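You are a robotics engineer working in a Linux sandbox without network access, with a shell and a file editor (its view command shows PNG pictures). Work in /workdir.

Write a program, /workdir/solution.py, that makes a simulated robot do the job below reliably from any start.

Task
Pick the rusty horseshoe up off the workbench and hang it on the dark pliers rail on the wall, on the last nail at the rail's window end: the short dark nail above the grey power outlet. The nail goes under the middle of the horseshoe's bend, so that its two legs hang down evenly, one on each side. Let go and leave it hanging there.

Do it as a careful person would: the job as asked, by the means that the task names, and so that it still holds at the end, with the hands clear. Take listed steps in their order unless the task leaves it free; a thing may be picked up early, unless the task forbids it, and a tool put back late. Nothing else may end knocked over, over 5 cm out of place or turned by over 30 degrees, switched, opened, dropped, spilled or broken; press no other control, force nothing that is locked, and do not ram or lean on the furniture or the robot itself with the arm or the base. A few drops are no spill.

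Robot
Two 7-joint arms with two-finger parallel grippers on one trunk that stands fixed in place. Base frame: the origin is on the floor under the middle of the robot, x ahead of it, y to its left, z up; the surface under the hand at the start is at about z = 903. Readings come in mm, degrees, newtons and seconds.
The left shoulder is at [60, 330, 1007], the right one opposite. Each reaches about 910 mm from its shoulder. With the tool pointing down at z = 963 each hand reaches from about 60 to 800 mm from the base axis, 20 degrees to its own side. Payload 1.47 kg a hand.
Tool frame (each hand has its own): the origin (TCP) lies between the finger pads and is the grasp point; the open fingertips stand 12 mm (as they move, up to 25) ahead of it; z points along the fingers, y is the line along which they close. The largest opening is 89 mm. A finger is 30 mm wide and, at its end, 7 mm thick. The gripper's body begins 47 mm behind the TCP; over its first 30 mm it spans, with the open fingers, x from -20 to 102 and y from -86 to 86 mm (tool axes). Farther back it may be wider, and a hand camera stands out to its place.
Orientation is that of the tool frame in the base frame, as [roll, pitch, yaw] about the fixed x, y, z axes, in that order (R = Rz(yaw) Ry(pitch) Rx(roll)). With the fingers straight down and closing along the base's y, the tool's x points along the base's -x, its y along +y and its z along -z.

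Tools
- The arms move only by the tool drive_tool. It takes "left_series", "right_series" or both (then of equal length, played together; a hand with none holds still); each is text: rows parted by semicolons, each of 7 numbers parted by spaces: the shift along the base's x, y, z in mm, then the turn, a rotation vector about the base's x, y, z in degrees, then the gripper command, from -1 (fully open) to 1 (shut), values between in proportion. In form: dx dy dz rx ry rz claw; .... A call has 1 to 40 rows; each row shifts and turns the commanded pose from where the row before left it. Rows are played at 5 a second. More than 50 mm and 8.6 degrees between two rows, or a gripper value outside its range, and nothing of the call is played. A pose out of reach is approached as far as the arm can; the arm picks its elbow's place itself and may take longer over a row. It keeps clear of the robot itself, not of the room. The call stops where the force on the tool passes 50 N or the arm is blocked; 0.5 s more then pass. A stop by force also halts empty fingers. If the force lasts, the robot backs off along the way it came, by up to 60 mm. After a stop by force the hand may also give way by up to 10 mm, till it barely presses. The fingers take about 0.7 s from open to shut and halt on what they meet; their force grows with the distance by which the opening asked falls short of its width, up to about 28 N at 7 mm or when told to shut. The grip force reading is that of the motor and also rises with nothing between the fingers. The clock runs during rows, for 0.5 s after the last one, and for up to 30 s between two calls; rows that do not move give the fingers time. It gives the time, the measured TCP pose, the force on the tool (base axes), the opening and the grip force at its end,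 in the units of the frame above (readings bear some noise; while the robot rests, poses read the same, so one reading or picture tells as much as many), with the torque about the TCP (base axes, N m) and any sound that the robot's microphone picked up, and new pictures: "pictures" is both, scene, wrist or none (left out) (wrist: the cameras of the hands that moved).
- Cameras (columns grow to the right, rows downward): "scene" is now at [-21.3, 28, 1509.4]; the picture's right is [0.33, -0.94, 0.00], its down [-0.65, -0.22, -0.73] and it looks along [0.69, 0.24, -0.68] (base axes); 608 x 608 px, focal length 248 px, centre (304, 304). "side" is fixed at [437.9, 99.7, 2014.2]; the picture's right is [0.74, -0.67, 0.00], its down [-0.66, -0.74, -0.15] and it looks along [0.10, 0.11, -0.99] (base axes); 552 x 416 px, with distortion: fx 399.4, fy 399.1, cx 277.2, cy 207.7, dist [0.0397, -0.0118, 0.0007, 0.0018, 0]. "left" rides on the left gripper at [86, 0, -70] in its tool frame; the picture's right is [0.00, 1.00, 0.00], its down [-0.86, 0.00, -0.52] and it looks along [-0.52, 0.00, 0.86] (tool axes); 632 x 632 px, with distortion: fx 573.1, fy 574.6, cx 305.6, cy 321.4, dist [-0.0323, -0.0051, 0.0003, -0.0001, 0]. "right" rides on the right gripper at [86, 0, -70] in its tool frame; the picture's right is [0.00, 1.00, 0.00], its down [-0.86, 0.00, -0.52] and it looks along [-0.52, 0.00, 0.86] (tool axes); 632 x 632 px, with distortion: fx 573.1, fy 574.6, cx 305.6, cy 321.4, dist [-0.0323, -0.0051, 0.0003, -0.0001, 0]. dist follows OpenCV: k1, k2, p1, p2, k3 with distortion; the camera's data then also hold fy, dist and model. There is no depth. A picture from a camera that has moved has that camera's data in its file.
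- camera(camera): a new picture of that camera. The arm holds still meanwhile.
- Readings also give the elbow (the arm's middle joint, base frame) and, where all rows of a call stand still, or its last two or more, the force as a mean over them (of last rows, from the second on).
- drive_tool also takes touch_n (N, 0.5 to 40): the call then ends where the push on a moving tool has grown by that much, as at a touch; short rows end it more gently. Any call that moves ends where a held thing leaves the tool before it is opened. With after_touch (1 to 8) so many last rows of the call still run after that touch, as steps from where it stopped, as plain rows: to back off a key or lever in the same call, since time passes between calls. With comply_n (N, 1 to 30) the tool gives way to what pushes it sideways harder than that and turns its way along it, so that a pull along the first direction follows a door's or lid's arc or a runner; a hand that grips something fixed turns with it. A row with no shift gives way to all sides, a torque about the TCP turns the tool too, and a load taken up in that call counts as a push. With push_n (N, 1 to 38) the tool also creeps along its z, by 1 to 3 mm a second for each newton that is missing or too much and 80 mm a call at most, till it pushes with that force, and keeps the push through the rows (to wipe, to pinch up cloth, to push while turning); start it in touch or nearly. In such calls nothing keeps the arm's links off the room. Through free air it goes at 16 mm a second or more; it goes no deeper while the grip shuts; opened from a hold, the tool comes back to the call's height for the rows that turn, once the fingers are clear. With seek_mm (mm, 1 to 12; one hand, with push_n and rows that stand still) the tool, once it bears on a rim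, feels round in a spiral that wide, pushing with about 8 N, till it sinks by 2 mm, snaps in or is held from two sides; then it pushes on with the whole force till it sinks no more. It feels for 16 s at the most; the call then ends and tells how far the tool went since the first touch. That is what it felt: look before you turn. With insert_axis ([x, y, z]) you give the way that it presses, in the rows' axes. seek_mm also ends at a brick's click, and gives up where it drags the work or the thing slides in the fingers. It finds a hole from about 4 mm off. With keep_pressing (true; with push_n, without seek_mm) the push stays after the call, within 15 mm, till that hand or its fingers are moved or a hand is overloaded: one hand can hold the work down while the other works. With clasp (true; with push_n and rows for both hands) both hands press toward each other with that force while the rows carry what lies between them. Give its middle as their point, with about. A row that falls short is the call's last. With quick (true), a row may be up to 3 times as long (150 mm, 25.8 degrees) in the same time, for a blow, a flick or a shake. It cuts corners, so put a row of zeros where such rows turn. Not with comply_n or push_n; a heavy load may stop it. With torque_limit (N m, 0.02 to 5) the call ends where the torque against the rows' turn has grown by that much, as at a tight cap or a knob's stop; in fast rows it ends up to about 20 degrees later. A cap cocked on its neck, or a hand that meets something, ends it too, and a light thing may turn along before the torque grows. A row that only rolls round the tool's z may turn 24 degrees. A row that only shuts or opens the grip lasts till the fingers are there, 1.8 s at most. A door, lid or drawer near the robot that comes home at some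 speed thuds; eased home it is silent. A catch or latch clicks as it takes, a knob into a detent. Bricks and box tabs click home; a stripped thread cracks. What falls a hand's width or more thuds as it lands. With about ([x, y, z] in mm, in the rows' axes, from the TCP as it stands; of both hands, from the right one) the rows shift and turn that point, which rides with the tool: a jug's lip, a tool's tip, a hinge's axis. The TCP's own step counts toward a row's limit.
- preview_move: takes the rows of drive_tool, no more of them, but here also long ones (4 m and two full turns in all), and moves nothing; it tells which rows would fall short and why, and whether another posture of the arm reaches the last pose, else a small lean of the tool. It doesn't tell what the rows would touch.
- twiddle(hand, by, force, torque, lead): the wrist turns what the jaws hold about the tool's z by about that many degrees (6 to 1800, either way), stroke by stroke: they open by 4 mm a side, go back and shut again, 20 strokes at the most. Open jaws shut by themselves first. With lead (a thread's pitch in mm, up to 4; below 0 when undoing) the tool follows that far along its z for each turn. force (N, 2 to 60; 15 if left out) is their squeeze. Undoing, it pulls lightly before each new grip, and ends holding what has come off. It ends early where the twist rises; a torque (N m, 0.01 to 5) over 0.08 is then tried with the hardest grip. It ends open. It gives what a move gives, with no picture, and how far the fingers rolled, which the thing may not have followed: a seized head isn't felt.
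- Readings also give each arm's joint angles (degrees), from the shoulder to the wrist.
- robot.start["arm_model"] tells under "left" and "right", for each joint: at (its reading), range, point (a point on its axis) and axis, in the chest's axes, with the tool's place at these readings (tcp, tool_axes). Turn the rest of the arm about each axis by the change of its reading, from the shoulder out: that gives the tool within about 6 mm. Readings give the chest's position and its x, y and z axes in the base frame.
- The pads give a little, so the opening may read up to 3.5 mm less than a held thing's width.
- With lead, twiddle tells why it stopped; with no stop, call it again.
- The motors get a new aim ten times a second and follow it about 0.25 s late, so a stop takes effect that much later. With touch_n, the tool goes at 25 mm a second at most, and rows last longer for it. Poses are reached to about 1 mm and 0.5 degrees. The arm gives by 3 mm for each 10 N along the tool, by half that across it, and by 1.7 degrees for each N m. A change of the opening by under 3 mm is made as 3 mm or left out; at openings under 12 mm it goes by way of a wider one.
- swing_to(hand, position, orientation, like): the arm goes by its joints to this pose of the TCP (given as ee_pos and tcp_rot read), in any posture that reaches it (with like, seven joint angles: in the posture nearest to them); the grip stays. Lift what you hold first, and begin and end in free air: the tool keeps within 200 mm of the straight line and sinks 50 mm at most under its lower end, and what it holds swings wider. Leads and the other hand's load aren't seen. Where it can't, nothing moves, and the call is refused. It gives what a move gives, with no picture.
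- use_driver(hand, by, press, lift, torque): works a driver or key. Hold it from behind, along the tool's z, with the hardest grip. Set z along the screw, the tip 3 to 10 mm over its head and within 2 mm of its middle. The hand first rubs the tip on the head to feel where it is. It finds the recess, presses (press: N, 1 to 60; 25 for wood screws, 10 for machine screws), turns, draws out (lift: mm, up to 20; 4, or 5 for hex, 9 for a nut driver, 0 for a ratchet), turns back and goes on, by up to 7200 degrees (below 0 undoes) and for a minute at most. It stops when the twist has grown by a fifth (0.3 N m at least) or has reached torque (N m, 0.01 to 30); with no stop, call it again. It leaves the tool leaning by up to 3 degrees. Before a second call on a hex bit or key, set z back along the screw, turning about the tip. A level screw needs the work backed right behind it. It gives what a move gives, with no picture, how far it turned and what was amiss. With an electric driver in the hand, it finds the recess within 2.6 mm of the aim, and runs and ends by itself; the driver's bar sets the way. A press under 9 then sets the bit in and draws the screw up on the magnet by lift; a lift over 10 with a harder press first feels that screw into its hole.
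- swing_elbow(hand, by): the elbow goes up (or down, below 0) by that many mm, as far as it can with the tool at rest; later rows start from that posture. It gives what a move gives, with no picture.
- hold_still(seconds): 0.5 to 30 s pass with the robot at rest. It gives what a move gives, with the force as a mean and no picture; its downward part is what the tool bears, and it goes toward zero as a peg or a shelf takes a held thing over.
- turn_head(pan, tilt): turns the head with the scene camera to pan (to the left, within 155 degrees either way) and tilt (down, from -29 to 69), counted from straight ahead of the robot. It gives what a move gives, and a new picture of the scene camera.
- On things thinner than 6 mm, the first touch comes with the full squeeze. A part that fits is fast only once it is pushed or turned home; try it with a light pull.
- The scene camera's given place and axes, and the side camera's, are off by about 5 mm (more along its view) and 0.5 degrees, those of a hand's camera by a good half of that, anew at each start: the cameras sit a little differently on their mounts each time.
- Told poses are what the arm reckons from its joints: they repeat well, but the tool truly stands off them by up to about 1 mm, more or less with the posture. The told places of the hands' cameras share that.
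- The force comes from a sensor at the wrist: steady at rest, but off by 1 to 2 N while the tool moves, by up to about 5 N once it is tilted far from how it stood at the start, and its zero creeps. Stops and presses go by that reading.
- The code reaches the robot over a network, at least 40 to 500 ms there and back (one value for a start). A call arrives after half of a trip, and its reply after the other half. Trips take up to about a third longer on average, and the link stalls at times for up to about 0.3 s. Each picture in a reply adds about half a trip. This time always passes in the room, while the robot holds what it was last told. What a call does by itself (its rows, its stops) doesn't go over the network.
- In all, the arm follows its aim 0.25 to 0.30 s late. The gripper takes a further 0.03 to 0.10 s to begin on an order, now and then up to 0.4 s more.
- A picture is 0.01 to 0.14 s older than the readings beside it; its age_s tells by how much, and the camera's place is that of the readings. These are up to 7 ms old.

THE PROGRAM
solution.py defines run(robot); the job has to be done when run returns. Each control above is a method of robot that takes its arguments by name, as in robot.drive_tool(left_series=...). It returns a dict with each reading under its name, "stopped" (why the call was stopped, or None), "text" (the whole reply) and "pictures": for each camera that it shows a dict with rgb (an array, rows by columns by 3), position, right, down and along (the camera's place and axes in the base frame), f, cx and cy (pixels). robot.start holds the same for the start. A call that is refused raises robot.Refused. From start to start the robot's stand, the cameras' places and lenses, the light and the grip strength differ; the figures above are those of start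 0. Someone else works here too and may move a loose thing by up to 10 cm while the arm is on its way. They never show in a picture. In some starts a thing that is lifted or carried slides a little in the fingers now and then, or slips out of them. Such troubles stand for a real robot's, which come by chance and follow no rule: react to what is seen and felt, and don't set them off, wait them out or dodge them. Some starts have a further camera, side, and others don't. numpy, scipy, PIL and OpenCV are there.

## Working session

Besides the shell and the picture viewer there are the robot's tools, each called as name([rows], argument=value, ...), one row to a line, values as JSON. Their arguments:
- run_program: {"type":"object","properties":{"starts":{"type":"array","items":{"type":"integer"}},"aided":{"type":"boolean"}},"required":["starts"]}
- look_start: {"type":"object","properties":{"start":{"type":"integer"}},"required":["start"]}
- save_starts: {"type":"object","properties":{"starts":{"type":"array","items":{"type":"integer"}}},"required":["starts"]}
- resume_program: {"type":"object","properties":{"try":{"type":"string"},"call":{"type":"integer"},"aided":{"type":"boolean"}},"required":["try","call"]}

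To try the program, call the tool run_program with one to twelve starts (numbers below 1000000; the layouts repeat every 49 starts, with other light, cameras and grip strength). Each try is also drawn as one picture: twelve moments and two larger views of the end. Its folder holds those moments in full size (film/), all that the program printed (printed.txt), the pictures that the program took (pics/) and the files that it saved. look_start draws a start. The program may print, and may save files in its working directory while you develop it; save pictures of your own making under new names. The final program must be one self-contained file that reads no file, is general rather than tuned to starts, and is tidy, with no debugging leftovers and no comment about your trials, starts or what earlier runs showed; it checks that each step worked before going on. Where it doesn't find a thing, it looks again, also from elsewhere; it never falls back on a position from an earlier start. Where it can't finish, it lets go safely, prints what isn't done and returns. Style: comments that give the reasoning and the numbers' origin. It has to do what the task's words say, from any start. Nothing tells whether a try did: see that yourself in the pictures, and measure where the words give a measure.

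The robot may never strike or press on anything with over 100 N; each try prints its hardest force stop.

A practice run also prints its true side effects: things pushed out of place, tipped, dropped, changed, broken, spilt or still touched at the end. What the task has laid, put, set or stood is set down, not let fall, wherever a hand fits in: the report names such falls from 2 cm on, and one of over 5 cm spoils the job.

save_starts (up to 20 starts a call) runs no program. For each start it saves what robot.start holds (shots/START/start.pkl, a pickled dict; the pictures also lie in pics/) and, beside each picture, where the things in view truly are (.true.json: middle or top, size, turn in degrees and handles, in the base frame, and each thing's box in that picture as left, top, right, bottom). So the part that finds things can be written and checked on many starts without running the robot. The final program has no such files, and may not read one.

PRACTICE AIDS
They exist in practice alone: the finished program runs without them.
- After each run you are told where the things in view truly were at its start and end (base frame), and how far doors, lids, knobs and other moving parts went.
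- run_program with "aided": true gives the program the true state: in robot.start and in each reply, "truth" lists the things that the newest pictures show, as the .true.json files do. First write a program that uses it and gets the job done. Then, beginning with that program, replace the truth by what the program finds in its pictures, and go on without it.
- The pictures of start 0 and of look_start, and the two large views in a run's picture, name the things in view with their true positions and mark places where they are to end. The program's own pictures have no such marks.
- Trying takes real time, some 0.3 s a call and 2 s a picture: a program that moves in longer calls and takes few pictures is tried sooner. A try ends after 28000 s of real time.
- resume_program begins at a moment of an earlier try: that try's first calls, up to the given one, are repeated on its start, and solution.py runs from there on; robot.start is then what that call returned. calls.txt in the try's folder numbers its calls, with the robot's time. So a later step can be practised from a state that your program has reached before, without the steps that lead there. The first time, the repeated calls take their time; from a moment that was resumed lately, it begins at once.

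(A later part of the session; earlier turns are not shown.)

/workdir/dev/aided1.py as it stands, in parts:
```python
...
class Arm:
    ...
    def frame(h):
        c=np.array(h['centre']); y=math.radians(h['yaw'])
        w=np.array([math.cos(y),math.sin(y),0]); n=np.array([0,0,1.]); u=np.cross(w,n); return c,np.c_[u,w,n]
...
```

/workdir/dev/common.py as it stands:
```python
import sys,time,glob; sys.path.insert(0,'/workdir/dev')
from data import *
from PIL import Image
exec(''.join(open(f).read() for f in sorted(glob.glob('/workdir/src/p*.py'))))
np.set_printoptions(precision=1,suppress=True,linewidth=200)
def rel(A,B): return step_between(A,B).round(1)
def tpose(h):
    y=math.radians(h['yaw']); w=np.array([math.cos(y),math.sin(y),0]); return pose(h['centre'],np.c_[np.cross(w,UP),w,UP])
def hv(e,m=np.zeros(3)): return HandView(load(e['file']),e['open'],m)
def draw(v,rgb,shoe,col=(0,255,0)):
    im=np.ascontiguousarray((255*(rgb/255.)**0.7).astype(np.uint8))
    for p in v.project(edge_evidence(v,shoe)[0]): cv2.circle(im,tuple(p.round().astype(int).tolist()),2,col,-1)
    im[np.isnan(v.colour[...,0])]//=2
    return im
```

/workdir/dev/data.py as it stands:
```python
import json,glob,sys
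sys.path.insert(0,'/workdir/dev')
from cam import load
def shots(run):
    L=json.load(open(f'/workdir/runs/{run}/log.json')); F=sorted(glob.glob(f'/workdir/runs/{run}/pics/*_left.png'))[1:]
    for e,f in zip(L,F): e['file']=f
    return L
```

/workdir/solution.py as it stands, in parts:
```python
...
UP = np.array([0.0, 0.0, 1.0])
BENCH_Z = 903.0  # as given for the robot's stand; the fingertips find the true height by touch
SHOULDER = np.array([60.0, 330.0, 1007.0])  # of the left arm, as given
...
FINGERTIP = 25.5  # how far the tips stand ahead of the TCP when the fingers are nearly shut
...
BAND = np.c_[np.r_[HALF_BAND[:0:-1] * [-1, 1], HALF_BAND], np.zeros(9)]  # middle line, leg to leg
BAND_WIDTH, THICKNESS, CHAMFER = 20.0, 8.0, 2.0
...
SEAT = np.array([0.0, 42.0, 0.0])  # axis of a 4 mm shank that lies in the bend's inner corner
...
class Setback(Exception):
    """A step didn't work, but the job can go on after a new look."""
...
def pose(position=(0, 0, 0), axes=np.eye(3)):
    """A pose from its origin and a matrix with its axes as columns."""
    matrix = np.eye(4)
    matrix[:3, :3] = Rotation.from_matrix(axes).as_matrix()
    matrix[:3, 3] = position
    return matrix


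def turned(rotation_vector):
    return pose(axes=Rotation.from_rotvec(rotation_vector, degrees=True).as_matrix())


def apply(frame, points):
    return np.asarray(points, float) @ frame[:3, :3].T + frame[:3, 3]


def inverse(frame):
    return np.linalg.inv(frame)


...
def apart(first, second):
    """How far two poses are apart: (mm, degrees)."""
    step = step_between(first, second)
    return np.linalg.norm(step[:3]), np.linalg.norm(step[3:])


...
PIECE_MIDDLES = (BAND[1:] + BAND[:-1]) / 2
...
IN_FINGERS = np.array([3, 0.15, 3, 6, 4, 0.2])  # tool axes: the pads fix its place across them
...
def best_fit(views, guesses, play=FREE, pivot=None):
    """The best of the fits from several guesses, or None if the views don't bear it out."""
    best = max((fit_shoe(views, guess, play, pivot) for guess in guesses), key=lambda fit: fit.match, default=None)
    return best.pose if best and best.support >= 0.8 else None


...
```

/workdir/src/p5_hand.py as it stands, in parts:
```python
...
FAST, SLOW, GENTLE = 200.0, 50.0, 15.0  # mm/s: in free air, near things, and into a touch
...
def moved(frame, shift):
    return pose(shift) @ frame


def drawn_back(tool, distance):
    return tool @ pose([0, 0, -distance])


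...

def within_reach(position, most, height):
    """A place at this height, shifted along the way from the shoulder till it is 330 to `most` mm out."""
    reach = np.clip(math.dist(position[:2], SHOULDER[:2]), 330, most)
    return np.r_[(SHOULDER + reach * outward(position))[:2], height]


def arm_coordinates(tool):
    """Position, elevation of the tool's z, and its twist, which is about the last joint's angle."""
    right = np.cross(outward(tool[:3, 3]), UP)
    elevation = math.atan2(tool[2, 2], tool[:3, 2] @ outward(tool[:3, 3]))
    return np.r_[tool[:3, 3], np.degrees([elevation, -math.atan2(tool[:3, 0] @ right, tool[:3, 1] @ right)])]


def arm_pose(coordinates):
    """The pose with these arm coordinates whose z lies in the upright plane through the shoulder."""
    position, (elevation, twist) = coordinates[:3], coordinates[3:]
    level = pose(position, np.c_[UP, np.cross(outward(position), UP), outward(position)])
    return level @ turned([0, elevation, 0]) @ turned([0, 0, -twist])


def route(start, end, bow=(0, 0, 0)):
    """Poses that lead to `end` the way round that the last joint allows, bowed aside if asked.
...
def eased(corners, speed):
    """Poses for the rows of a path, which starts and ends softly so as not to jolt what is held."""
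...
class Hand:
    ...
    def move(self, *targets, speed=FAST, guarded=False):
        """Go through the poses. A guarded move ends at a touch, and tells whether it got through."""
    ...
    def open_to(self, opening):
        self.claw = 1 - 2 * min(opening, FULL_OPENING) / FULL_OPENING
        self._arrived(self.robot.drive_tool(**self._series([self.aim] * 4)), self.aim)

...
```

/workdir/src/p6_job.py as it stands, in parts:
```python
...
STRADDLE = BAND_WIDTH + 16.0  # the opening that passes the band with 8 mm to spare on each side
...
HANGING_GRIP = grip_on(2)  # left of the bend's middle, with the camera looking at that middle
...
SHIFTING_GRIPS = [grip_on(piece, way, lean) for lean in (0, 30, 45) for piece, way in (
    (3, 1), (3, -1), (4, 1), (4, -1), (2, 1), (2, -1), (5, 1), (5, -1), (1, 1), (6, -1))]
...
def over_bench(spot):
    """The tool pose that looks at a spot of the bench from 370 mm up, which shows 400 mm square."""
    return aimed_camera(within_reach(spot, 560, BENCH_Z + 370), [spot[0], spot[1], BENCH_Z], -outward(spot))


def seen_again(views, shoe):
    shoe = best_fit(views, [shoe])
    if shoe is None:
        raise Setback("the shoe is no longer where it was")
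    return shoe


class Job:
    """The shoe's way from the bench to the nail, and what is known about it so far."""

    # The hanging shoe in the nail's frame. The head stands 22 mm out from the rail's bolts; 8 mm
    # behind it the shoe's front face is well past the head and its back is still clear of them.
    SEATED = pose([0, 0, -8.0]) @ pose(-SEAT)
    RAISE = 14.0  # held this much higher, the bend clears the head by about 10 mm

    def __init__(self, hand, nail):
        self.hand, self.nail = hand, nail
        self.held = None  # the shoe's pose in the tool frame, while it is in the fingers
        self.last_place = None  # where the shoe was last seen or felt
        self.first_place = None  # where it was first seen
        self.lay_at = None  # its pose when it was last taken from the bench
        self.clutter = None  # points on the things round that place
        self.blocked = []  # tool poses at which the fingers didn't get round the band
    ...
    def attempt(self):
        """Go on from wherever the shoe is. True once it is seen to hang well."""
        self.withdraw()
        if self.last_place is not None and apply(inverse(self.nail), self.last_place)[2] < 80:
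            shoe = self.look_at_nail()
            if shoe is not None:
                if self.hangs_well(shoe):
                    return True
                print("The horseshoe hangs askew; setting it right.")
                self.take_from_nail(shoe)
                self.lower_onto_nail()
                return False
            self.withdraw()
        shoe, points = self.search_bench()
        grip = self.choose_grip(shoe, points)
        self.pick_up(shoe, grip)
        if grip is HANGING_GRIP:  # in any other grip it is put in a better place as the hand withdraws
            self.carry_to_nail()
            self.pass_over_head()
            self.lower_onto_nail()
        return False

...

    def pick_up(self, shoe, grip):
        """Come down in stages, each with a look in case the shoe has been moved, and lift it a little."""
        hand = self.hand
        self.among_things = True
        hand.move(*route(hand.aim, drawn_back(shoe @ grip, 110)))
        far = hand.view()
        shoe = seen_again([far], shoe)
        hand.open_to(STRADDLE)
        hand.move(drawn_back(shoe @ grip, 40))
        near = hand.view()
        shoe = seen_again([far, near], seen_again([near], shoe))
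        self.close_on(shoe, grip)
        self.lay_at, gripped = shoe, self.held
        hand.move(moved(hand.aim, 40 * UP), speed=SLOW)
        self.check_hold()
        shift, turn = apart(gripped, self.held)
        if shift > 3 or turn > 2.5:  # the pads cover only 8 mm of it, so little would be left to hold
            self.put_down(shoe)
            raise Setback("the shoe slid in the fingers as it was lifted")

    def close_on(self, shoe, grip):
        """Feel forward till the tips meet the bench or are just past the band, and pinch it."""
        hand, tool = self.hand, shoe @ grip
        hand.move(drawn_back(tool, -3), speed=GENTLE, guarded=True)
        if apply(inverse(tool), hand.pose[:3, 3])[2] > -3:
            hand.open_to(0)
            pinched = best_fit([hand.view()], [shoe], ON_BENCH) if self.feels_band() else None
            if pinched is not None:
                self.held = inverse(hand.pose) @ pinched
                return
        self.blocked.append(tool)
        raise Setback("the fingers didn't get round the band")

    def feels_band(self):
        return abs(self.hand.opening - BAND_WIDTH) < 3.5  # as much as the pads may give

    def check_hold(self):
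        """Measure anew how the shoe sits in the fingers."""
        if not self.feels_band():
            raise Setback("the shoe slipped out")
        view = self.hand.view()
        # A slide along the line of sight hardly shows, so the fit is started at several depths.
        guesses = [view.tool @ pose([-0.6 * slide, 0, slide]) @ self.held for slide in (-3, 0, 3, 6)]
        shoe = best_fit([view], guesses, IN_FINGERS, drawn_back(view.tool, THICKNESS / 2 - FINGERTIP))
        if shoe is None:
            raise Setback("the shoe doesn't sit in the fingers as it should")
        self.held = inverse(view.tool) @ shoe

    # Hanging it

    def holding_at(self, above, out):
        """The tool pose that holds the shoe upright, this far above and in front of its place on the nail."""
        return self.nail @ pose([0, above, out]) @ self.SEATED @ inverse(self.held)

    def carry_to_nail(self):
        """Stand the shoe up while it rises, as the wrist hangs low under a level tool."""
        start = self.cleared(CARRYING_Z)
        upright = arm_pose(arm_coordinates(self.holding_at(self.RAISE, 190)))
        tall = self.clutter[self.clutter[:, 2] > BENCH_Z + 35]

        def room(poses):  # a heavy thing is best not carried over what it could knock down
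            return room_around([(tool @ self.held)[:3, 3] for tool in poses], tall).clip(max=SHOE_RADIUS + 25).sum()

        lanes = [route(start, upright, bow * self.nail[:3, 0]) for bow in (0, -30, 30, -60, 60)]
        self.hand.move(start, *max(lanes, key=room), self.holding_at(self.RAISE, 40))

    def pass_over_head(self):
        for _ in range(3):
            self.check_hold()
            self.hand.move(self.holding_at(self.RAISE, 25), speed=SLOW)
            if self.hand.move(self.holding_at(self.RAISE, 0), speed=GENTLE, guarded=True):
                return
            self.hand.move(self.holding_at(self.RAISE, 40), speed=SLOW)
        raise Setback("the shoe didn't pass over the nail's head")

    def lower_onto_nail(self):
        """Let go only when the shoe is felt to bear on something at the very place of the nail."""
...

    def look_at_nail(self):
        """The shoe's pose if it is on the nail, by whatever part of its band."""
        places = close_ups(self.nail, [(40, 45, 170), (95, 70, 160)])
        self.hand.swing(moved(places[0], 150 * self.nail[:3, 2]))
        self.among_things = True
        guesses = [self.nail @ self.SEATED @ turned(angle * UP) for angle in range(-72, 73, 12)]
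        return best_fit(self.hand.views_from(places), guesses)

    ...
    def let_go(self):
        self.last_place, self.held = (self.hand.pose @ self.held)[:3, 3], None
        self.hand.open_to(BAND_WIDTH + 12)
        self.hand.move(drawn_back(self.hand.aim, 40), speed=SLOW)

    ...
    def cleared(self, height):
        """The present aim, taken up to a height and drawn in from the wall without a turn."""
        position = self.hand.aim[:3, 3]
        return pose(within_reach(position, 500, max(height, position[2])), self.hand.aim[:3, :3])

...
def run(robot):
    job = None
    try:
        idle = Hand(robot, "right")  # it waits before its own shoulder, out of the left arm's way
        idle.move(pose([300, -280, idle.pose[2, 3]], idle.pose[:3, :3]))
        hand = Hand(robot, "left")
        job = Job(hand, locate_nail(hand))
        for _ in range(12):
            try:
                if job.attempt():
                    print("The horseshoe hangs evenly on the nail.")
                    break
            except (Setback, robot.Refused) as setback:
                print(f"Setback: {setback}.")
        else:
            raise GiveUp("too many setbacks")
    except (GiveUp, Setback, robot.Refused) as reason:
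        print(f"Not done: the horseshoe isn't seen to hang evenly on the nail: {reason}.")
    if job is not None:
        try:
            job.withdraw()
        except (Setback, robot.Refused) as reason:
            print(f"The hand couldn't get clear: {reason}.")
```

```bash
cd /workdir; cp -r src dev/src_v1; python3 - <<'E'
import re
p='src/p5_hand.py'; s=open(p).read()
s=s.replace('''def within_reach(position, most, height):
    """A place at this height, shifted along the way from the shoulder till it is 330 to `most` mm out."""
    reach = np.clip(math.dist(position[:2], SHOULDER[:2]), 330, most)''','''def within_reach(position, least, most, height):
    """A place at this height, shifted along the way from the shoulder till its distance is in a range."""
    reach = np.clip(math.dist(position[:2], SHOULDER[:2]), least, most)''')
open(p,'w').write(s)

p='src/p6_job.py'; s=open(p).read()
s=s.replace("within_reach(spot, 560,","within_reach(spot, 330, 560,").replace("within_reach(position, 500,","within_reach(position, 330, 500,")
s=s.replace('''        self.pick_up(shoe, grip)
        if grip is HANGING_GRIP:  # in any other grip it is put in a better place as the hand withdraws
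            self.carry_to_nail()''','''        self.take_from_bench(shoe, grip)
        if grip is HANGING_GRIP:  # in any other grip it is put in a better place as the hand withdraws
            self.stand_up()
            self.carry_to_nail()''')
a=s.index("    def pick_up(self"); b=s.index("    def close_on(self")
s=s[:a]+'''    def take_from_bench(self, shoe, grip):
        """Come down in stages, each with a look in case the shoe has been moved, and pinch it."""
        hand = self.hand
        self.among_things = True
        hand.move(*route(hand.aim, drawn_back(shoe @ grip, 110)))
        far = hand.view()
        shoe = seen_again([far], shoe)
        hand.open_to(STRADDLE)
        hand.move(drawn_back(shoe @ grip, 40))
        near = hand.view()
        self.lay_at = seen_again([far, near], seen_again([near], shoe))
        self.close_on(self.lay_at, grip)

'''+s[b:]
a=s.index("    def check_hold(self"); b=s.index("    def look_at_nail(self")
s=s[:a]+'''    def check_hold(self):
        """Measure anew how the shoe sits in the fingers."""
        if not self.feels_band():
            raise Setback("the shoe slipped out")
        view = self.hand.view()
        pinch = drawn_back(view.tool, THICKNESS / 2 - FINGERTIP)
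        # It may have slid along the fingers or swung between the pads; a fit draws in from about 4 mm.
        guesses = [pinch @ pose([0, 0, slide]) @ turned([0, swing, 0]) @ inverse(pinch) @ view.tool @ self.held
                   for slide in (-12, -8, -4, 0, 4) for swing in (-15, 0, 15)]
        shoe = best_fit([view], guesses, IN_FINGERS, pinch)
        if shoe is None:
            raise Setback("the shoe doesn't sit in the fingers as it should")
        self.held = inverse(view.tool) @ shoe

    def overhang(self):
        """How far the fingertips reach past the back face of the piece that they hold."""
        return FINGERTIP - apply(self.held, PIECE_MIDDLES)[:, 2][np.linalg.norm(
            apply(self.held, PIECE_MIDDLES)[:, :2], axis=1).argmin()] - THICKNESS / 2

    # Hanging it

    def stand_up(self):
        """Tip the shoe upright, low over its own place.

        Lying flat, it is held only by friction on 4 mm of its sides. Upright, under a tool that
        points a little upward, its band lies on the inner finger and its weight keeps it there.
        """
        hand = self.hand
        lifted = moved(hand.aim, 35 * UP)
        # Nearer than 385 mm the elbow would fold shut; lower, the wrist would hang among the things.
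        place = within_reach(lifted[:3, 3], 385, 520, BENCH_Z + 235)
        upright = arm_pose(np.r_[place, self.CARRYING_PITCH, arm_coordinates(lifted)[4]])
        hand.move(lifted, *route(lifted, upright, bow=30 * UP))  # the bow lets the legs swing under
        self.check_hold()
        tilt = math.degrees(math.acos(-self.held[2, 2]))
        if self.overhang() < -3.5 or tilt > 8:
            raise Setback("the shoe has slid too far out of the fingers to be carried")

    def holding_at(self, above, out, pitch=HANGING_PITCH):
        """The tool pose that holds the shoe upright, this far above and in front of its place on the nail."""
        # The fingertips have 8 mm of room behind the shoe, and 2.5 mm more with it right behind the head.
        short = max(self.overhang() - 8, 0)
        if short > 2.5:
            raise Setback("the shoe has slid so deep into the fingers that they would meet the rail")
        seat = self.nail @ pose([0, above, out + short - self.BEHIND_HEAD]) @ turned([pitch, 0, 0])
        return seat @ pose(-SEAT) @ inverse(self.held)

    def carry_to_nail(self):
        hand = self.hand
        pitch = np.clip(self.CARRYING_PITCH - self.overhang(), self.HANGING_PITCH, self.CARRYING_PITCH)
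        on_the_way = arm_coordinates(self.holding_at(self.RAISE, 190))
        on_the_way[3] = pitch
        hand.move(*route(hand.aim, arm_pose(on_the_way), bow=20 * UP), self.holding_at(self.RAISE, 35, pitch))

    def pass_over_head(self):
        for _ in range(3):
            self.check_hold()
            self.hand.move(self.holding_at(self.RAISE, 22), speed=SLOW)
            self.hand.move(self.holding_at(self.RAISE, 0), speed=GENTLE, guarded=True)
            if apart(self.hand.pose, self.holding_at(self.RAISE, 0))[0] < 3:
                return
            self.hand.move(moved(self.hand.aim, 30 * self.nail[:3, 2]), speed=SLOW)
        raise Setback("the shoe didn't pass over the nail's head")

    def lower_onto_nail(self):
        """Let go only when the shoe is felt to bear on something, and seen to be at the nail's very place."""
        hand = self.hand
        for _ in range(3):
            self.check_hold()
            touched = not hand.move(self.holding_at(8, 0), self.holding_at(-6, 0), speed=GENTLE, guarded=True)
            self.check_hold()
            across, above, out = apply(inverse(self.nail) @ hand.pose @ self.held, SEAT)
            if touched and abs(across) < 2.5 and abs(above) < 4.5 and out < -THICKNESS / 2:
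                self.let_go()
                return
            hand.move(moved(hand.aim, self.RAISE * UP), speed=SLOW)
        raise Setback("the nail wasn't felt under the bend")

'''+s[b:]
s=s.replace('''    # The hanging shoe in the nail's frame. The head stands 22 mm out from the rail's bolts; 8 mm
    # behind it the shoe's front face is well past the head and its back is still clear of them.
    SEATED = pose([0, 0, -8.0]) @ pose(-SEAT)
    RAISE = 14.0  # held this much higher, the bend clears the head by about 10 mm
''','''    # The head stands 22 mm out from the rail's bolts. With the shoe's middle 8 mm behind it, its front
    # face is well past the head and its back is still clear of the lamp beside the nail.
    BEHIND_HEAD = 8.0
    RAISE = 14.0  # held this much higher, the bend clears the head by about 10 mm
    # How far the tool points above level. At the nail more would lean the shoe against the lamp.
    CARRYING_PITCH, HANGING_PITCH = 6.0, 2.0
''')
s=s.replace("guesses = [self.nail @ self.SEATED @ turned(angle * UP) for","seated = self.nail @ pose(-SEAT - [0, 0, self.BEHIND_HEAD])\n        guesses = [seated @ turned(angle * UP) for")
s=s.replace("for _ in range(12):","for _ in range(25):")
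open(p,'w').write(s)
E
cat > dev/trace.py <<'E'


class _Traced:
    def __init__(s, r): s._r = r; s.start = r.start; s.n = 0; s.L=[]
    def __getattr__(s, name):
        f = getattr(s._r, name)
        def g(**k):
            import sys, json
            s.n += 1
            fr = sys._getframe(1); names = []
            while fr: 
                if fr.f_code.co_name not in ('move','run','attempt','_inner','<module>','open_to','picture','view','pictures_from','views_from','<genexpr>','<listcomp>'): names.append(fr.f_code.co_name)
                if fr.f_code.co_name in ('attempt','run'): break
                fr = fr.f_back
            r = f(**k)
            e = dict(n=s.n, call=name, where='<'.join(names[:2]), t=r.get('time_s'), p=r.get('left_ee_pos'), rot=r.get('left_tcp_rot'), F=r.get('left_wrist_force'), op=r.get('left_opening'), q=r.get('left_joint angles'), stopped=r.get('stopped'),
                     h=next((t for t in r.get('truth') or [] if t['name'] == 'horseshoe'), None))
            s.L.append(e); json.dump(s.L, open('log.json', 'w'))
            return r
        return g
_inner = run
def run(robot):
    np.set_printoptions(precision=1, suppress=True, linewidth=200)
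    ch = Job.check_hold
    def check(self):
        ch(self); print(f'   [{T.n}] hold: overhang {self.overhang():.1f} tilt {math.degrees(math.acos(-self.held[2,2])):.1f} seat', apply(inverse(self.nail) @ self.hand.pose @ self.held, SEAT))
    Job.check_hold = check
    hw = Job.hangs_well
    def hangs(self, shoe):
        s = inverse(self.nail) @ shoe; print(f'   [{T.n}] hangs', apply(s, SEAT), round(math.degrees(math.atan2(s[0, 1], s[1, 1])), 1)); return hw(self, shoe)
    Job.hangs_well = hangs
    cg = Job.choose_grip
    def choose(self, shoe, points):
        print(f'   [{T.n}] shoe at', shoe[:3, 3], 'yaw', round(math.degrees(math.atan2(shoe[1, 1], shoe[0, 1]))), 'tilt', round(math.degrees(math.acos(min(1,shoe[2, 2])))), end=' ')
        g = cg(self, shoe, points); print('grip', 'hang' if g is HANGING_GRIP else [x is g for x in SHIFTING_GRIPS].index(True)); return g
    Job.choose_grip = choose
    T = _Traced(robot)
    _inner(T)
E
cat src/p*.py dev/trace.py > solution.py; python3 - <<'E'
import sys; sys.path.insert(0,'/workdir/dev')
from common import *
nail=pose([872.3,250,1214.5],np.array([[0,-1,0],[0,0,1],[-1,0,0.]]).T)
j=Job(None,nail); j.held=inverse(HANGING_GRIP); print(j.overhang(), arm_coordinates(j.holding_at(14,0,6)), j.holding_at(14,0,6)[:3,2]*100)
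for y in (199,98):
  sh=pose([365,y,907],np.c_[[-1,0,0],[0,-1,0],UP]); T=sh@HANGING_GRIP
  lifted=moved(T,35*UP); place=within_reach(lifted[:3,3],385,520,BENCH_Z+235); up=arm_pose(np.r_[place,6,arm_coordinates(lifted)[4]])
  for P in eased([T,lifted,*route(lifted,up,30*UP)],FAST):
    b=apply(P@j.held,BAND); print(arm_coordinates(P), 'low',round(b[:,2].min()-10-903), b[b[:,2].argmin()])
E
```

```text
3.552713678800501e-15 [ 860.9  296.6 1207.8    6.   -30.4] [99.5  0.  10.5]
[411.6 175.6 928.5 -90.  -96.4] low -6 [406.2 258.5 907. ]
[411.6 175.6 941.7 -90.  -96.4] low 7 [406.2 258.5 920.2]
[411.6 175.6 966.  -89.1 -96.4] low 30 [311.4 230.9 942.7]
[411.6 175.6 987.7 -81.2 -96.4] low 36 [315.5 229.1 948.9]
[ 411.7  175.5 1009.4  -73.2  -96.4] low 43 [321.4 226.5 955.8]
[ 411.8  175.5 1029.1  -65.3  -96.4] low 49 [329.1 223.1 961.9]
[ 411.9  175.5 1048.   -57.4  -96.4] low 55 [338.5 219.  968.3]
[ 412.   175.4 1065.7  -49.5  -96.4] low 62 [349.4 214.2 975.1]
[ 412.   175.4 1080.1  -41.5  -96.4] low 67 [361.6 208.8 980.3]
[ 412.1  175.4 1094.5  -33.6  -96.4] low 74 [374.7 203.  987.5]
[ 412.2  175.3 1105.1  -25.7  -96.4] low 80 [388.7 196.9 992.8]
[ 412.3  175.3 1115.   -17.8  -96.4] low 87 [403.2 190.5 999.7]
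[ 412.3  175.3 1123.7   -9.8  -96.4] low 95 [ 418.   184.  1007.5]
[ 412.4  175.2 1130.9   -1.9  -96.4] low 103 [ 432.7  177.6 1016. ]
[ 412.5  175.2 1135.6    3.4  -96.4] low 110 [ 442.4  173.3 1022.8]
[ 412.5  175.2 1138.     6.   -96.4] low 114 [ 447.2  171.2 1026.6]
[411.6  74.6 928.5 -90.  -84.1] low -6 [406.2 157.5 907. ]
[411.6  74.6 941.7 -90.  -84.1] low 7 [406.2 157.5 920.2]
[411.6  74.6 966.  -89.1 -84.1] low 30 [324.1 157.3 942.6]
[411.6  74.6 987.7 -81.2 -84.1] low 35 [327.6 154.7 948. ]
[ 411.6   74.6 1009.4  -73.2  -84.1] low 41 [332.9 150.9 954.3]
[ 411.6   74.6 1029.1  -65.3  -84.1] low 47 [339.9 145.8 959.6]
[ 411.6   74.6 1048.   -57.4  -84.1] low 52 [348.4 139.6 965.4]
[ 411.6   74.6 1065.7  -49.5  -84.1] low 59 [358.4 132.4 971.6]
[ 411.6   74.6 1080.1  -41.5  -84.1] low 63 [369.4 124.3 976.3]
[ 411.6   74.6 1094.5  -33.6  -84.1] low 70 [381.5 115.6 982.9]
[ 411.6   74.6 1105.1  -25.7  -84.1] low 75 [394.3 106.3 987.9]
[ 411.6   74.6 1115.   -17.8  -84.1] low 81 [407.7  96.6 994.5]
[ 411.6   74.6 1123.7   -9.8  -84.1] low 89 [ 421.2   86.7 1002.1]
[ 411.6   74.6 1130.9   -1.9  -84.1] low 98 [ 434.8   76.9 1010.5]
[ 411.6   74.6 1135.6    3.4  -84.1] low 104 [ 443.7   70.4 1017.4]
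[ 411.6   74.6 1138.     6.   -84.1] low 108 [ 448.1   67.2 1021.2]
```

run_program(starts=[0,2,3,4,5,7], aided=true)

```text
start 0: the program crashed; ended at 89 s after 49 calls; force stops 0; side effects: horseshoe is still touched; picture: runs/016_start0/film.png
truly, at the start (base frame, mm): horseshoe middle [365.0, 199.0, 907.0], turned -90.0 degrees; pincers nail top [884.0, 250.0, 1215.0], turned -90.0 degrees; jar lid middle [558.0, -91.0, 999.0], turned -90.0 degrees; rivet box middle [344.0, 33.0, 922.0], turned -94.0 degrees; flashlight button middle [534.0, 106.0, 953.0], slid to -0.0 (shut 0.0, open 3.0); jar middle [558.0, -91.0, 953.0], turned -90.0 degrees; jar lid middle [638.0, -16.0, 974.0], turned -90.0 degrees; flashlight middle [526.0, 72.0, 927.0], turned -104.0 degrees; rubber glove middle [382.0, 400.0, 915.0]; jar middle [638.0, -16.0, 940.0], turned -90.0 degrees
truly, at the end (base frame, mm): horseshoe middle [839.0, 243.0, 1187.0], turned 2.0 degrees; pincers nail top [884.0, 250.0, 1215.0], turned -90.0 degrees; combination pliers middle [889.0, 407.0, 1175.0], turned 77.0 degrees; work lamp middle [912.0, 165.0, 1209.0], turned -90.0 degrees; purple pliers jaw middle [889.0, 427.0, 1170.0], turned to 0.0 degrees (shut 0.0, open 28.0); slip-joint pliers middle [889.0, 492.0, 1173.0], turned 77.0 degrees; third grey pliers jaw middle [889.0, 512.0, 1170.0], turned to 0.0 degrees (shut 0.0, open 28.0); parts packet middle [936.0, 265.0, 1462.0], turned 90.0 degrees; screwdriver middle [915.0, 550.0, 1230.0], turned 90.0 degrees; soccer ball middle [825.0, 461.0, 1001.0], turned -70.0 degrees; bit holder middle [921.0, 450.0, 1426.0], turned -90.0 degrees; flat-nose pliers middle [890.0, 598.0, 1183.0], turned -75.0 degrees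; second red pliers jaw middle [890.0, 616.0, 1182.0], turned to 0.2 degrees (shut 0.0, open 28.0); awl middle [915.0, 660.0, 1230.0], turned 90.0 degrees; wooden dowel middle [688.0, 446.0, 909.0], turned -94.0 degrees; started nail middle [556.0, -350.0, 969.0], slid to 0.0 (shut 0.0, open 22.0)
truly, parts that move: flashlight button slides from 0 (shut) to 3 (open) mm: -0 at the start, -0 to -0 on the way, -0 at the end; purple pliers jaw turns from 0 (shut) to 28 (open) degrees: 0 at the start, 0 to 0 on the way, 0 at the end; third grey pliers jaw turns from 0 (shut) to 28 (open) degrees: 0 at the start, 0 to 0 on the way, 0 at the end; second red pliers jaw turns from 0 (shut) to 28 (open) degrees: 0.2 at the start, 0.2 to 0.2 on the way, 0.2 at the end; started nail slides from 0 (shut) to 22 (open) mm: 0 at the start, 0 to 0 on the way, 0 at the end
   [22] shoe at [364.7 196.8 908.2] yaw -90 tilt 1 grip hang
   [33] hold: overhang 0.2 tilt 1.5 seat [ 115.9 -110.1  454. ]
   [35] hold: overhang 3.3 tilt 1.0 seat [-0.1 14.2 30.5]
   [38] hold: overhang 0.5 tilt 19.2 seat [-1.2 11.9  0.8]
   [40] hold: overhang -3.6 tilt 15.1 seat [ -1.8  -6.6 -10.6]
   [42] hold: overhang -5.6 tilt 28.1 seat [-0.8  5.8 -8.1]
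   [44] hold: overhang -8.4 tilt 17.1 seat [ -3.3 -11.7 -22.1]
   [46] hold: overhang 4.5 tilt 26.1 seat [-1.  16.1  2.7]
   [48] hold: overhang 3.7 tilt 12.4 seat [ -2.3  -9.3 -20.2]
Traceback (most recent call last):
  File "solution.py", line 982, in run
    if job.attempt():
       ~~~~~~~~~~~^^
  File "solution.py", line 739, in attempt
    self.lower_onto_nail()
    ~~~~~~~~~~~~~~~~~~~~^^
  File "solution.py", line 893, in lower_onto_nail
    raise Setback("the nail wasn't felt under the bend")
<run_path>.Setback: the nail wasn't felt under the bend

During handling of the above exception, another exception occurred:

Traceback (most recent call last):
  File "solution.py", line 985, in run
    except (Setback, robot.Refused) as setback:
TypeError: catching classes that do not inherit from BaseException is not allowed

During handling of the above exception, another exception occurred:

Traceback (most recent call last):
  File "solution.py", line 1033, in run
    _inner(T)
    ~~~~~~^^^
  File "solution.py", line 989, in run
    except (GiveUp, Setback, robot.Refused) as reason:
TypeError: catching classes that do not inherit from BaseException is not allowed

start 2: the program crashed; ended at 62 s after 34 calls; force stops 0; side effects: horseshoe is still touched; picture: runs/016_start2/film.png
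truly, at the start (base frame, mm): horseshoe middle [365.0, 148.0, 907.0], turned -90.0 degrees; pincers nail top [884.0, 200.0, 1215.0], turned -90.0 degrees; rivet box middle [344.0, -17.0, 922.0], turned -94.0 degrees; jar lid middle [558.0, -141.0, 999.0], turned -90.0 degrees; rubber glove middle [382.0, 350.0, 915.0]; flashlight button middle [534.0, 55.0, 953.0], slid to -0.0 (shut 0.0, open 3.0); flashlight middle [526.0, 22.0, 927.0], turned -104.0 degrees; jar middle [558.0, -141.0, 953.0], turned -90.0 degrees; jar lid middle [638.0, -66.0, 974.0], turned -90.0 degrees
truly, at the end (base frame, mm): horseshoe middle [800.0, 201.0, 1177.0], turned -173.0 degrees; pincers nail top [884.0, 200.0, 1215.0], turned -90.0 degrees; combination pliers middle [890.0, 357.0, 1175.0], turned 77.0 degrees; purple pliers jaw middle [890.0, 377.0, 1170.0], turned to 0.0 degrees (shut 0.0, open 28.0); work lamp middle [912.0, 115.0, 1209.0], turned -90.0 degrees; slip-joint pliers middle [890.0, 442.0, 1173.0], turned 77.0 degrees; third grey pliers jaw middle [890.0, 462.0, 1170.0], turned to 0.0 degrees (shut 0.0, open 28.0); soccer ball middle [825.0, 411.0, 1001.0], turned -70.0 degrees; parts packet middle [936.0, 215.0, 1462.0], turned 90.0 degrees; screwdriver middle [915.0, 500.0, 1230.0], turned 90.0 degrees; bit holder middle [921.0, 400.0, 1426.0], turned -90.0 degrees; flat-nose pliers middle [890.0, 548.0, 1183.0], turned -75.0 degrees; second red pliers jaw middle [890.0, 566.0, 1182.0], turned to 0.2 degrees (shut 0.0, open 28.0); wooden dowel middle [688.0, 396.0, 909.0], turned -94.0 degrees; awl middle [915.0, 610.0, 1230.0], turned 90.0 degrees; rubber glove middle [602.0, 379.0, 916.0]
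truly, parts that move: flashlight button slides from 0 (shut) to 3 (open) mm: -0 at the start, -0 to -0 on the way, -0 at the end; purple pliers jaw turns from 0 (shut) to 28 (open) degrees: 0 at the start, 0 to 0 on the way, 0 at the end; third grey pliers jaw turns from 0 (shut) to 28 (open) degrees: 0 at the start, 0 to 0 on the way, 0 at the end; second red pliers jaw turns from 0 (shut) to 28 (open) degrees: 0.2 at the start, 0.2 to 0.2 on the way, 0.2 at the end
   [22] shoe at [365.  148.6 907.7] yaw -91 tilt 1 grip hang
   [33] hold: overhang 0.9 tilt 0.8 seat [ 123.4 -105.3  460.5]
Traceback (most recent call last):
  File "solution.py", line 982, in run
    if job.attempt():
       ~~~~~~~~~~~^^
  File "solution.py", line 738, in attempt
    self.pass_over_head()
    ~~~~~~~~~~~~~~~~~~~^^
  File "solution.py", line 873, in pass_over_head
    self.check_hold()
    ~~~~~~~~~~~~~~~^^
  File "solution.py", line 1021, in check
    ch(self); print(f'   [{T.n}] hold: overhang {self.overhang():.1f} tilt {math.degrees(math.acos(-self.held[2,2])):.1f} seat', apply(inverse(self.nail) @ self.hand.pose @ self.held, SEAT))
    ~~^^^^^^
  File "solution.py", line 820, in check_hold
    raise Setback("the shoe slipped out")
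<run_path>.Setback: the shoe slipped out

During handling of the above exception, another exception occurred:

Traceback (most recent call last):
  File "solution.py", line 985, in run
    except (Setback, robot.Refused) as setback:
TypeError: catching classes that do not inherit from BaseException is not allowed

During handling of the above exception, another exception occurred:

Traceback (most recent call last):
  File "solution.py", line 1033, in run
    _inner(T)
    ~~~~~~^^^
  File "solution.py", line 989, in run
    except (GiveUp, Setback, robot.Refused) as reason:
TypeError: catching classes that do not inherit from BaseException is not allowed

start 3: the program crashed; ended at 64 s after 42 calls; force stops 0; side effects: none; picture: runs/016_start3/film.png
truly, at the start (base frame, mm): horseshoe middle [365.0, 198.0, 907.0], turned -90.0 degrees; pincers nail top [884.0, 250.0, 1215.0], turned -90.0 degrees; jar lid middle [558.0, -91.0, 999.0], turned -90.0 degrees; rivet box middle [344.0, 33.0, 922.0], turned -94.0 degrees; jar middle [558.0, -91.0, 953.0], turned -90.0 degrees; flashlight button middle [534.0, 105.0, 953.0], slid to -0.0 (shut 0.0, open 3.0); jar lid middle [638.0, -16.0, 974.0], turned -90.0 degrees; flashlight middle [526.0, 72.0, 927.0], turned -104.0 degrees; rubber glove middle [382.0, 400.0, 915.0]; jar middle [638.0, -16.0, 940.0], turned -90.0 degrees
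truly, at the end (base frame, mm): horseshoe middle [365.0, 200.0, 907.0], turned -91.0 degrees; pincers nail top [884.0, 250.0, 1215.0], turned -90.0 degrees; flashlight button middle [534.0, 105.0, 953.0], slid to -0.0 (shut 0.0, open 3.0); flashlight middle [526.0, 72.0, 927.0], turned -104.0 degrees; rivet box middle [344.0, 33.0, 922.0], turned -94.0 degrees; rubber glove middle [382.0, 400.0, 915.0]; jar lid middle [638.0, -16.0, 974.0], turned -90.0 degrees; jar middle [638.0, -16.0, 940.0], turned -90.0 degrees; jar lid middle [558.0, -91.0, 999.0], turned -90.0 degrees; jar middle [558.0, -91.0, 953.0], turned -90.0 degrees; rubber glove middle [602.0, 429.0, 916.0]; wooden dowel middle [688.0, 446.0, 909.0], turned -94.0 degrees; started nail middle [556.0, -350.0, 969.0], slid to 0.0 (shut 0.0, open 22.0)
truly, parts that move: flashlight button slides from 0 (shut) to 3 (open) mm: -0 at the start, -0 to -0 on the way, -0 at the end; purple pliers jaw turns from 0 (shut) to 28 (open) degrees: 0 at the start, 0 to 0 on the way, 0 at the end; third grey pliers jaw turns from 0 (shut) to 28 (open) degrees: 0 at the start, 0 to 0 on the way, 0 at the end; second red pliers jaw turns from 0 (shut) to 28 (open) degrees: 0.2 at the start, 0.2 to 0.2 on the way, 0.2 at the end; started nail slides from 0 (shut) to 22 (open) mm: 0 at the start, 0 to 0 on the way, 0 at the end
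   [32] shoe at [366.9 199.  909.8] yaw -90 tilt 2 grip hang
Traceback (most recent call last):
  File "solution.py", line 982, in run
    if job.attempt():
       ~~~~~~~~~~~^^
  File "solution.py", line 736, in attempt
    self.stand_up()
    ~~~~~~~~~~~~~^^
  File "solution.py", line 849, in stand_up
    hand.move(lifted, *route(lifted, upright, bow=30 * UP))  # the bow lets the legs swing under
    ~~~~~~~~~^^^^^^^^^^^^^^^^^^^^^^^^^^^^^^^^^^^^^^^^^^^^^^
  File "solution.py", line 573, in move
    raise Setback(reply["stopped"] or "a pose was out of reach")
<run_path>.Setback: stopped in row 4 (left hand): the held thing left the tool; the commanded pose is now the measured one

During handling of the above exception, another exception occurred:

Traceback (most recent call last):
  File "solution.py", line 985, in run
    except (Setback, robot.Refused) as setback:
TypeError: catching classes that do not inherit from BaseException is not allowed

During handling of the above exception, another exception occurred:

Traceback (most recent call last):
  File "solution.py", line 1033, in run
    _inner(T)
    ~~~~~~^^^
  File "solution.py", line 989, in run
    except (GiveUp, Setback, robot.Refused) as reason:
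TypeError: catching classes that do not inherit from BaseException is not allowed

start 4: the program crashed; ended at 44 s after 32 calls; force stops 0; side effects: none; picture: runs/016_start4/film.png
truly, at the start (base frame, mm): horseshoe middle [365.0, 98.0, 907.0], turned -90.0 degrees; pincers nail top [884.0, 150.0, 1215.0], turned -90.0 degrees; rivet box middle [344.0, -67.0, 922.0], turned -94.0 degrees; rubber glove middle [382.0, 300.0, 915.0]; jar lid middle [558.0, -191.0, 999.0], turned -90.0 degrees; flashlight button middle [534.0, 5.0, 953.0], slid to -0.0 (shut 0.0, open 3.0); flashlight middle [526.0, -28.0, 927.0], turned -104.0 degrees; jar middle [558.0, -191.0, 953.0], turned -90.0 degrees
truly, at the end (base frame, mm): horseshoe middle [385.0, 91.0, 907.0], turned -93.0 degrees; pincers nail top [884.0, 150.0, 1215.0], turned -90.0 degrees; flashlight button middle [534.0, 5.0, 953.0], slid to -0.0 (shut 0.0, open 3.0); flashlight middle [526.0, -28.0, 927.0], turned -104.0 degrees; rivet box middle [344.0, -67.0, 922.0], turned -94.0 degrees; rubber glove middle [382.0, 300.0, 915.0]; jar lid middle [638.0, -116.0, 974.0], turned -90.0 degrees; jar lid middle [558.0, -191.0, 999.0], turned -90.0 degrees; jar middle [638.0, -116.0, 940.0], turned -90.0 degrees; jar middle [558.0, -191.0, 953.0], turned -90.0 degrees; rubber glove middle [602.0, 329.0, 916.0]; wooden dowel middle [688.0, 346.0, 909.0], turned -94.0 degrees; started nail middle [556.0, -450.0, 969.0], slid to 0.0 (shut 0.0, open 22.0)
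truly, parts that move: flashlight button slides from 0 (shut) to 3 (open) mm: -0 at the start, -0 to -0 on the way, -0 at the end; purple pliers jaw turns from 0 (shut) to 28 (open) degrees: 0 at the start, 0 to 0 on the way, 0 at the end; third grey pliers jaw turns from 0 (shut) to 28 (open) degrees: 0 at the start, 0 to 0 on the way, 0 at the end; started nail slides from 0 (shut) to 22 (open) mm: 0 at the start, 0 to 0 on the way, 0 at the end
   [22] shoe at [364.1  97.  907.1] yaw -90 tilt 1 grip hang
Traceback (most recent call last):
  File "solution.py", line 982, in run
    if job.attempt():
       ~~~~~~~~~~~^^
  File "solution.py", line 736, in attempt
    self.stand_up()
    ~~~~~~~~~~~~~^^
  File "solution.py", line 849, in stand_up
    hand.move(lifted, *route(lifted, upright, bow=30 * UP))  # the bow lets the legs swing under
    ~~~~~~~~~^^^^^^^^^^^^^^^^^^^^^^^^^^^^^^^^^^^^^^^^^^^^^^
  File "solution.py", line 573, in move
    raise Setback(reply["stopped"] or "a pose was out of reach")
<run_path>.Setback: stopped in row 6 (left hand): the held thing left the tool; the commanded pose is now the measured one

During handling of the above exception, another exception occurred:

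Traceback (most recent call last):
  File "solution.py", line 985, in run
    except (Setback, robot.Refused) as setback:
TypeError: catching classes that do not inherit from BaseException is not allowed

During handling of the above exception, another exception occurred:

Traceback (most recent call last):
  File "solution.py", line 1033, in run
    _inner(T)
    ~~~~~~^^^
  File "solution.py", line 989, in run
    except (GiveUp, Setback, robot.Refused) as reason:
TypeError: catching classes that do not inherit from BaseException is not allowed

start 5: the program crashed; ended at 113 s after 67 calls; force stops 0; side effects: horseshoe is still touched; picture: runs/016_start5/film.png
truly, at the start (base frame, mm): horseshoe middle [365.0, 148.0, 907.0], turned -90.0 degrees; pincers nail top [884.0, 200.0, 1215.0], turned -90.0 degrees; rivet box middle [344.0, -17.0, 922.0], turned -94.0 degrees; jar lid middle [558.0, -141.0, 999.0], turned -90.0 degrees; rubber glove middle [382.0, 350.0, 915.0]; flashlight button middle [534.0, 55.0, 953.0], slid to -0.0 (shut 0.0, open 3.0); jar middle [558.0, -141.0, 953.0], turned -90.0 degrees; flashlight middle [526.0, 22.0, 927.0], turned -104.0 degrees; jar lid middle [638.0, -66.0, 974.0], turned -90.0 degrees
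truly, at the end (base frame, mm): horseshoe middle [835.0, 196.0, 1195.0], turned 6.0 degrees; pincers nail top [884.0, 200.0, 1215.0], turned -90.0 degrees; combination pliers middle [890.0, 357.0, 1175.0], turned 77.0 degrees; work lamp middle [912.0, 115.0, 1209.0], turned -90.0 degrees; purple pliers jaw middle [890.0, 377.0, 1170.0], turned to 0.0 degrees (shut 0.0, open 28.0); slip-joint pliers middle [890.0, 442.0, 1173.0], turned 77.0 degrees; third grey pliers jaw middle [890.0, 462.0, 1170.0], turned to 0.0 degrees (shut 0.0, open 28.0); parts packet middle [936.0, 215.0, 1462.0], turned 90.0 degrees; screwdriver middle [915.0, 500.0, 1230.0], turned 90.0 degrees; bit holder middle [921.0, 400.0, 1426.0], turned -90.0 degrees; soccer ball middle [825.0, 411.0, 1001.0], turned -70.0 degrees; flat-nose pliers middle [890.0, 548.0, 1183.0], turned -75.0 degrees; second red pliers jaw middle [890.0, 566.0, 1182.0], turned to 0.2 degrees (shut 0.0, open 28.0); awl middle [915.0, 610.0, 1230.0], turned 90.0 degrees; wooden dowel middle [688.0, 396.0, 909.0], turned -94.0 degrees; jar lid middle [558.0, -141.0, 999.0], turned -90.0 degrees
truly, parts that move: flashlight button slides from 0 (shut) to 3 (open) mm: -0 at the start, -0 to -0 on the way, -0 at the end; purple pliers jaw turns from 0 (shut) to 28 (open) degrees: 0 at the start, 0 to 0 on the way, 0 at the end; third grey pliers jaw turns from 0 (shut) to 28 (open) degrees: 0 at the start, 0 to 0 on the way, 0 at the end; second red pliers jaw turns from 0 (shut) to 28 (open) degrees: 0.2 at the start, 0.2 to 0.2 on the way, 0.2 at the end
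   [40] shoe at [365.3 146.9 907.9] yaw -90 tilt 1 grip hang
   [51] hold: overhang 1.3 tilt 2.1 seat [ 120.7 -105.3  462.5]
   [53] hold: overhang 3.8 tilt 23.8 seat [-2.4 10.3 45.5]
   [56] hold: overhang 7.3 tilt 13.7 seat [ -0.7  13.3 -11.8]
   [58] hold: overhang 2.2 tilt 25.4 seat [ -0.1 -10.3  -7.8]
   [60] hold: overhang 4.5 tilt 26.2 seat [ 0.7  6.4 -4.7]
   [62] hold: overhang 5.0 tilt 28.1 seat [ 0.1 -8.3 -8.2]
   [64] hold: overhang 4.6 tilt 29.3 seat [-0.3  3.2 -9.4]
   [66] hold: overhang 3.6 tilt 30.3 seat [-0.8 -7.5 -9.2]
Traceback (most recent call last):
  File "solution.py", line 982, in run
    if job.attempt():
       ~~~~~~~~~~~^^
  File "solution.py", line 739, in attempt
    self.lower_onto_nail()
    ~~~~~~~~~~~~~~~~~~~~^^
  File "solution.py", line 893, in lower_onto_nail
    raise Setback("the nail wasn't felt under the bend")
<run_path>.Setback: the nail wasn't felt under the bend

During handling of the above exception, another exception occurred:

Traceback (most recent call last):
  File "solution.py", line 985, in run
    except (Setback, robot.Refused) as setback:
TypeError: catching classes that do not inherit from BaseException is not allowed

During handling of the above exception, another exception occurred:

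Traceback (most recent call last):
  File "solution.py", line 1033, in run
    _inner(T)
    ~~~~~~^^^
  File "solution.py", line 989, in run
    except (GiveUp, Setback, robot.Refused) as reason:
TypeError: catching classes that do not inherit from BaseException is not allowed

start 7: the program crashed; ended at 66 s after 38 calls; force stops 0; side effects: horseshoe is still touched; picture: runs/016_start7/film.png
truly, at the start (base frame, mm): horseshoe middle [365.0, 98.0, 907.0], turned -90.0 degrees; pincers nail top [884.0, 150.0, 1215.0], turned -90.0 degrees; rivet box middle [344.0, -67.0, 922.0], turned -94.0 degrees; rubber glove middle [382.0, 300.0, 915.0]; flashlight button middle [534.0, 5.0, 953.0], slid to -0.0 (shut 0.0, open 3.0); jar lid middle [558.0, -191.0, 999.0], turned -90.0 degrees; flashlight middle [526.0, -28.0, 927.0], turned -104.0 degrees; jar middle [558.0, -191.0, 953.0], turned -90.0 degrees
truly, at the end (base frame, mm): horseshoe middle [882.0, 149.0, 1184.0], turned -172.0 degrees; pincers nail top [884.0, 150.0, 1215.0], turned -90.0 degrees; combination pliers middle [890.0, 307.0, 1175.0], turned 77.0 degrees; purple pliers jaw middle [890.0, 327.0, 1170.0], turned to 0.0 degrees (shut 0.0, open 28.0); work lamp middle [912.0, 65.0, 1209.0], turned -90.0 degrees; slip-joint pliers middle [890.0, 392.0, 1173.0], turned 77.0 degrees; third grey pliers jaw middle [890.0, 412.0, 1170.0], turned to 0.0 degrees (shut 0.0, open 28.0); parts packet middle [936.0, 165.0, 1462.0], turned 90.0 degrees; screwdriver middle [915.0, 450.0, 1230.0], turned 90.0 degrees; soccer ball middle [825.0, 361.0, 1001.0], turned -70.0 degrees; bit holder middle [921.0, 350.0, 1426.0], turned -90.0 degrees; flat-nose pliers middle [890.0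, 498.0, 1183.0], turned -75.0 degrees; second red pliers jaw middle [890.0, 516.0, 1182.0], turned to 0.2 degrees (shut 0.0, open 28.0); awl middle [915.0, 560.0, 1230.0], turned 90.0 degrees; wooden dowel middle [688.0, 346.0, 909.0], turned -94.0 degrees; jar lid middle [558.0, -191.0, 999.0], turned -90.0 degrees
truly, parts that move: flashlight button slides from 0 (shut) to 3 (open) mm: -0 at the start, -0 to -0 on the way, -0 at the end; started nail slides from 0 (shut) to 22 (open) mm: 0 at the start, 0 to 0 on the way, 0 at the end; purple pliers jaw turns from 0 (shut) to 28 (open) degrees: 0 at the start, 0 to 0 on the way, 0 at the end; third grey pliers jaw turns from 0 (shut) to 28 (open) degrees: 0 at the start, 0 to 0 on the way, 0 at the end; second red pliers jaw turns from 0 (shut) to 28 (open) degrees: 0.2 at the start, 0.2 to 0.2 on the way, 0.2 at the end
   [22] shoe at [364.9  97.5 907.9] yaw -90 tilt 1 grip hang
   [33] hold: overhang 0.9 tilt 1.2 seat [124.3 -99.6 467.3]
   [35] hold: overhang 0.7 tilt 0.6 seat [ 0.7 13.9 27.7]
   [38] hold: overhang 10.9 tilt 16.9 seat [ 0.7 14.2 -5.1]
Traceback (most recent call last):
  File "solution.py", line 982, in run
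    if job.attempt():
       ~~~~~~~~~~~^^
  File "solution.py", line 739, in attempt
    self.lower_onto_nail()
    ~~~~~~~~~~~~~~~~~~~~^^
  File "solution.py", line 886, in lower_onto_nail
    touched = not hand.move(self.holding_at(8, 0), self.holding_at(-6, 0), speed=GENTLE, guarded=True)
                            ~~~~~~~~~~~~~~~^^^^^^
  File "solution.py", line 860, in holding_at
    raise Setback("the shoe has slid so deep into the fingers that they would meet the rail")
<run_path>.Setback: the shoe has slid so deep into the fingers that they would meet the rail

During handling of the above exception, another exception occurred:

Traceback (most recent call last):
  File "solution.py", line 985, in run
    except (Setback, robot.Refused) as setback:
TypeError: catching classes that do not inherit from BaseException is not allowed

During handling of the above exception, another exception occurred:

Traceback (most recent call last):
  File "solution.py", line 1033, in run
    _inner(T)
    ~~~~~~^^^
  File "solution.py", line 989, in run
    except (GiveUp, Setback, robot.Refused) as reason:
TypeError: catching classes that do not inherit from BaseException is not allowed
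```

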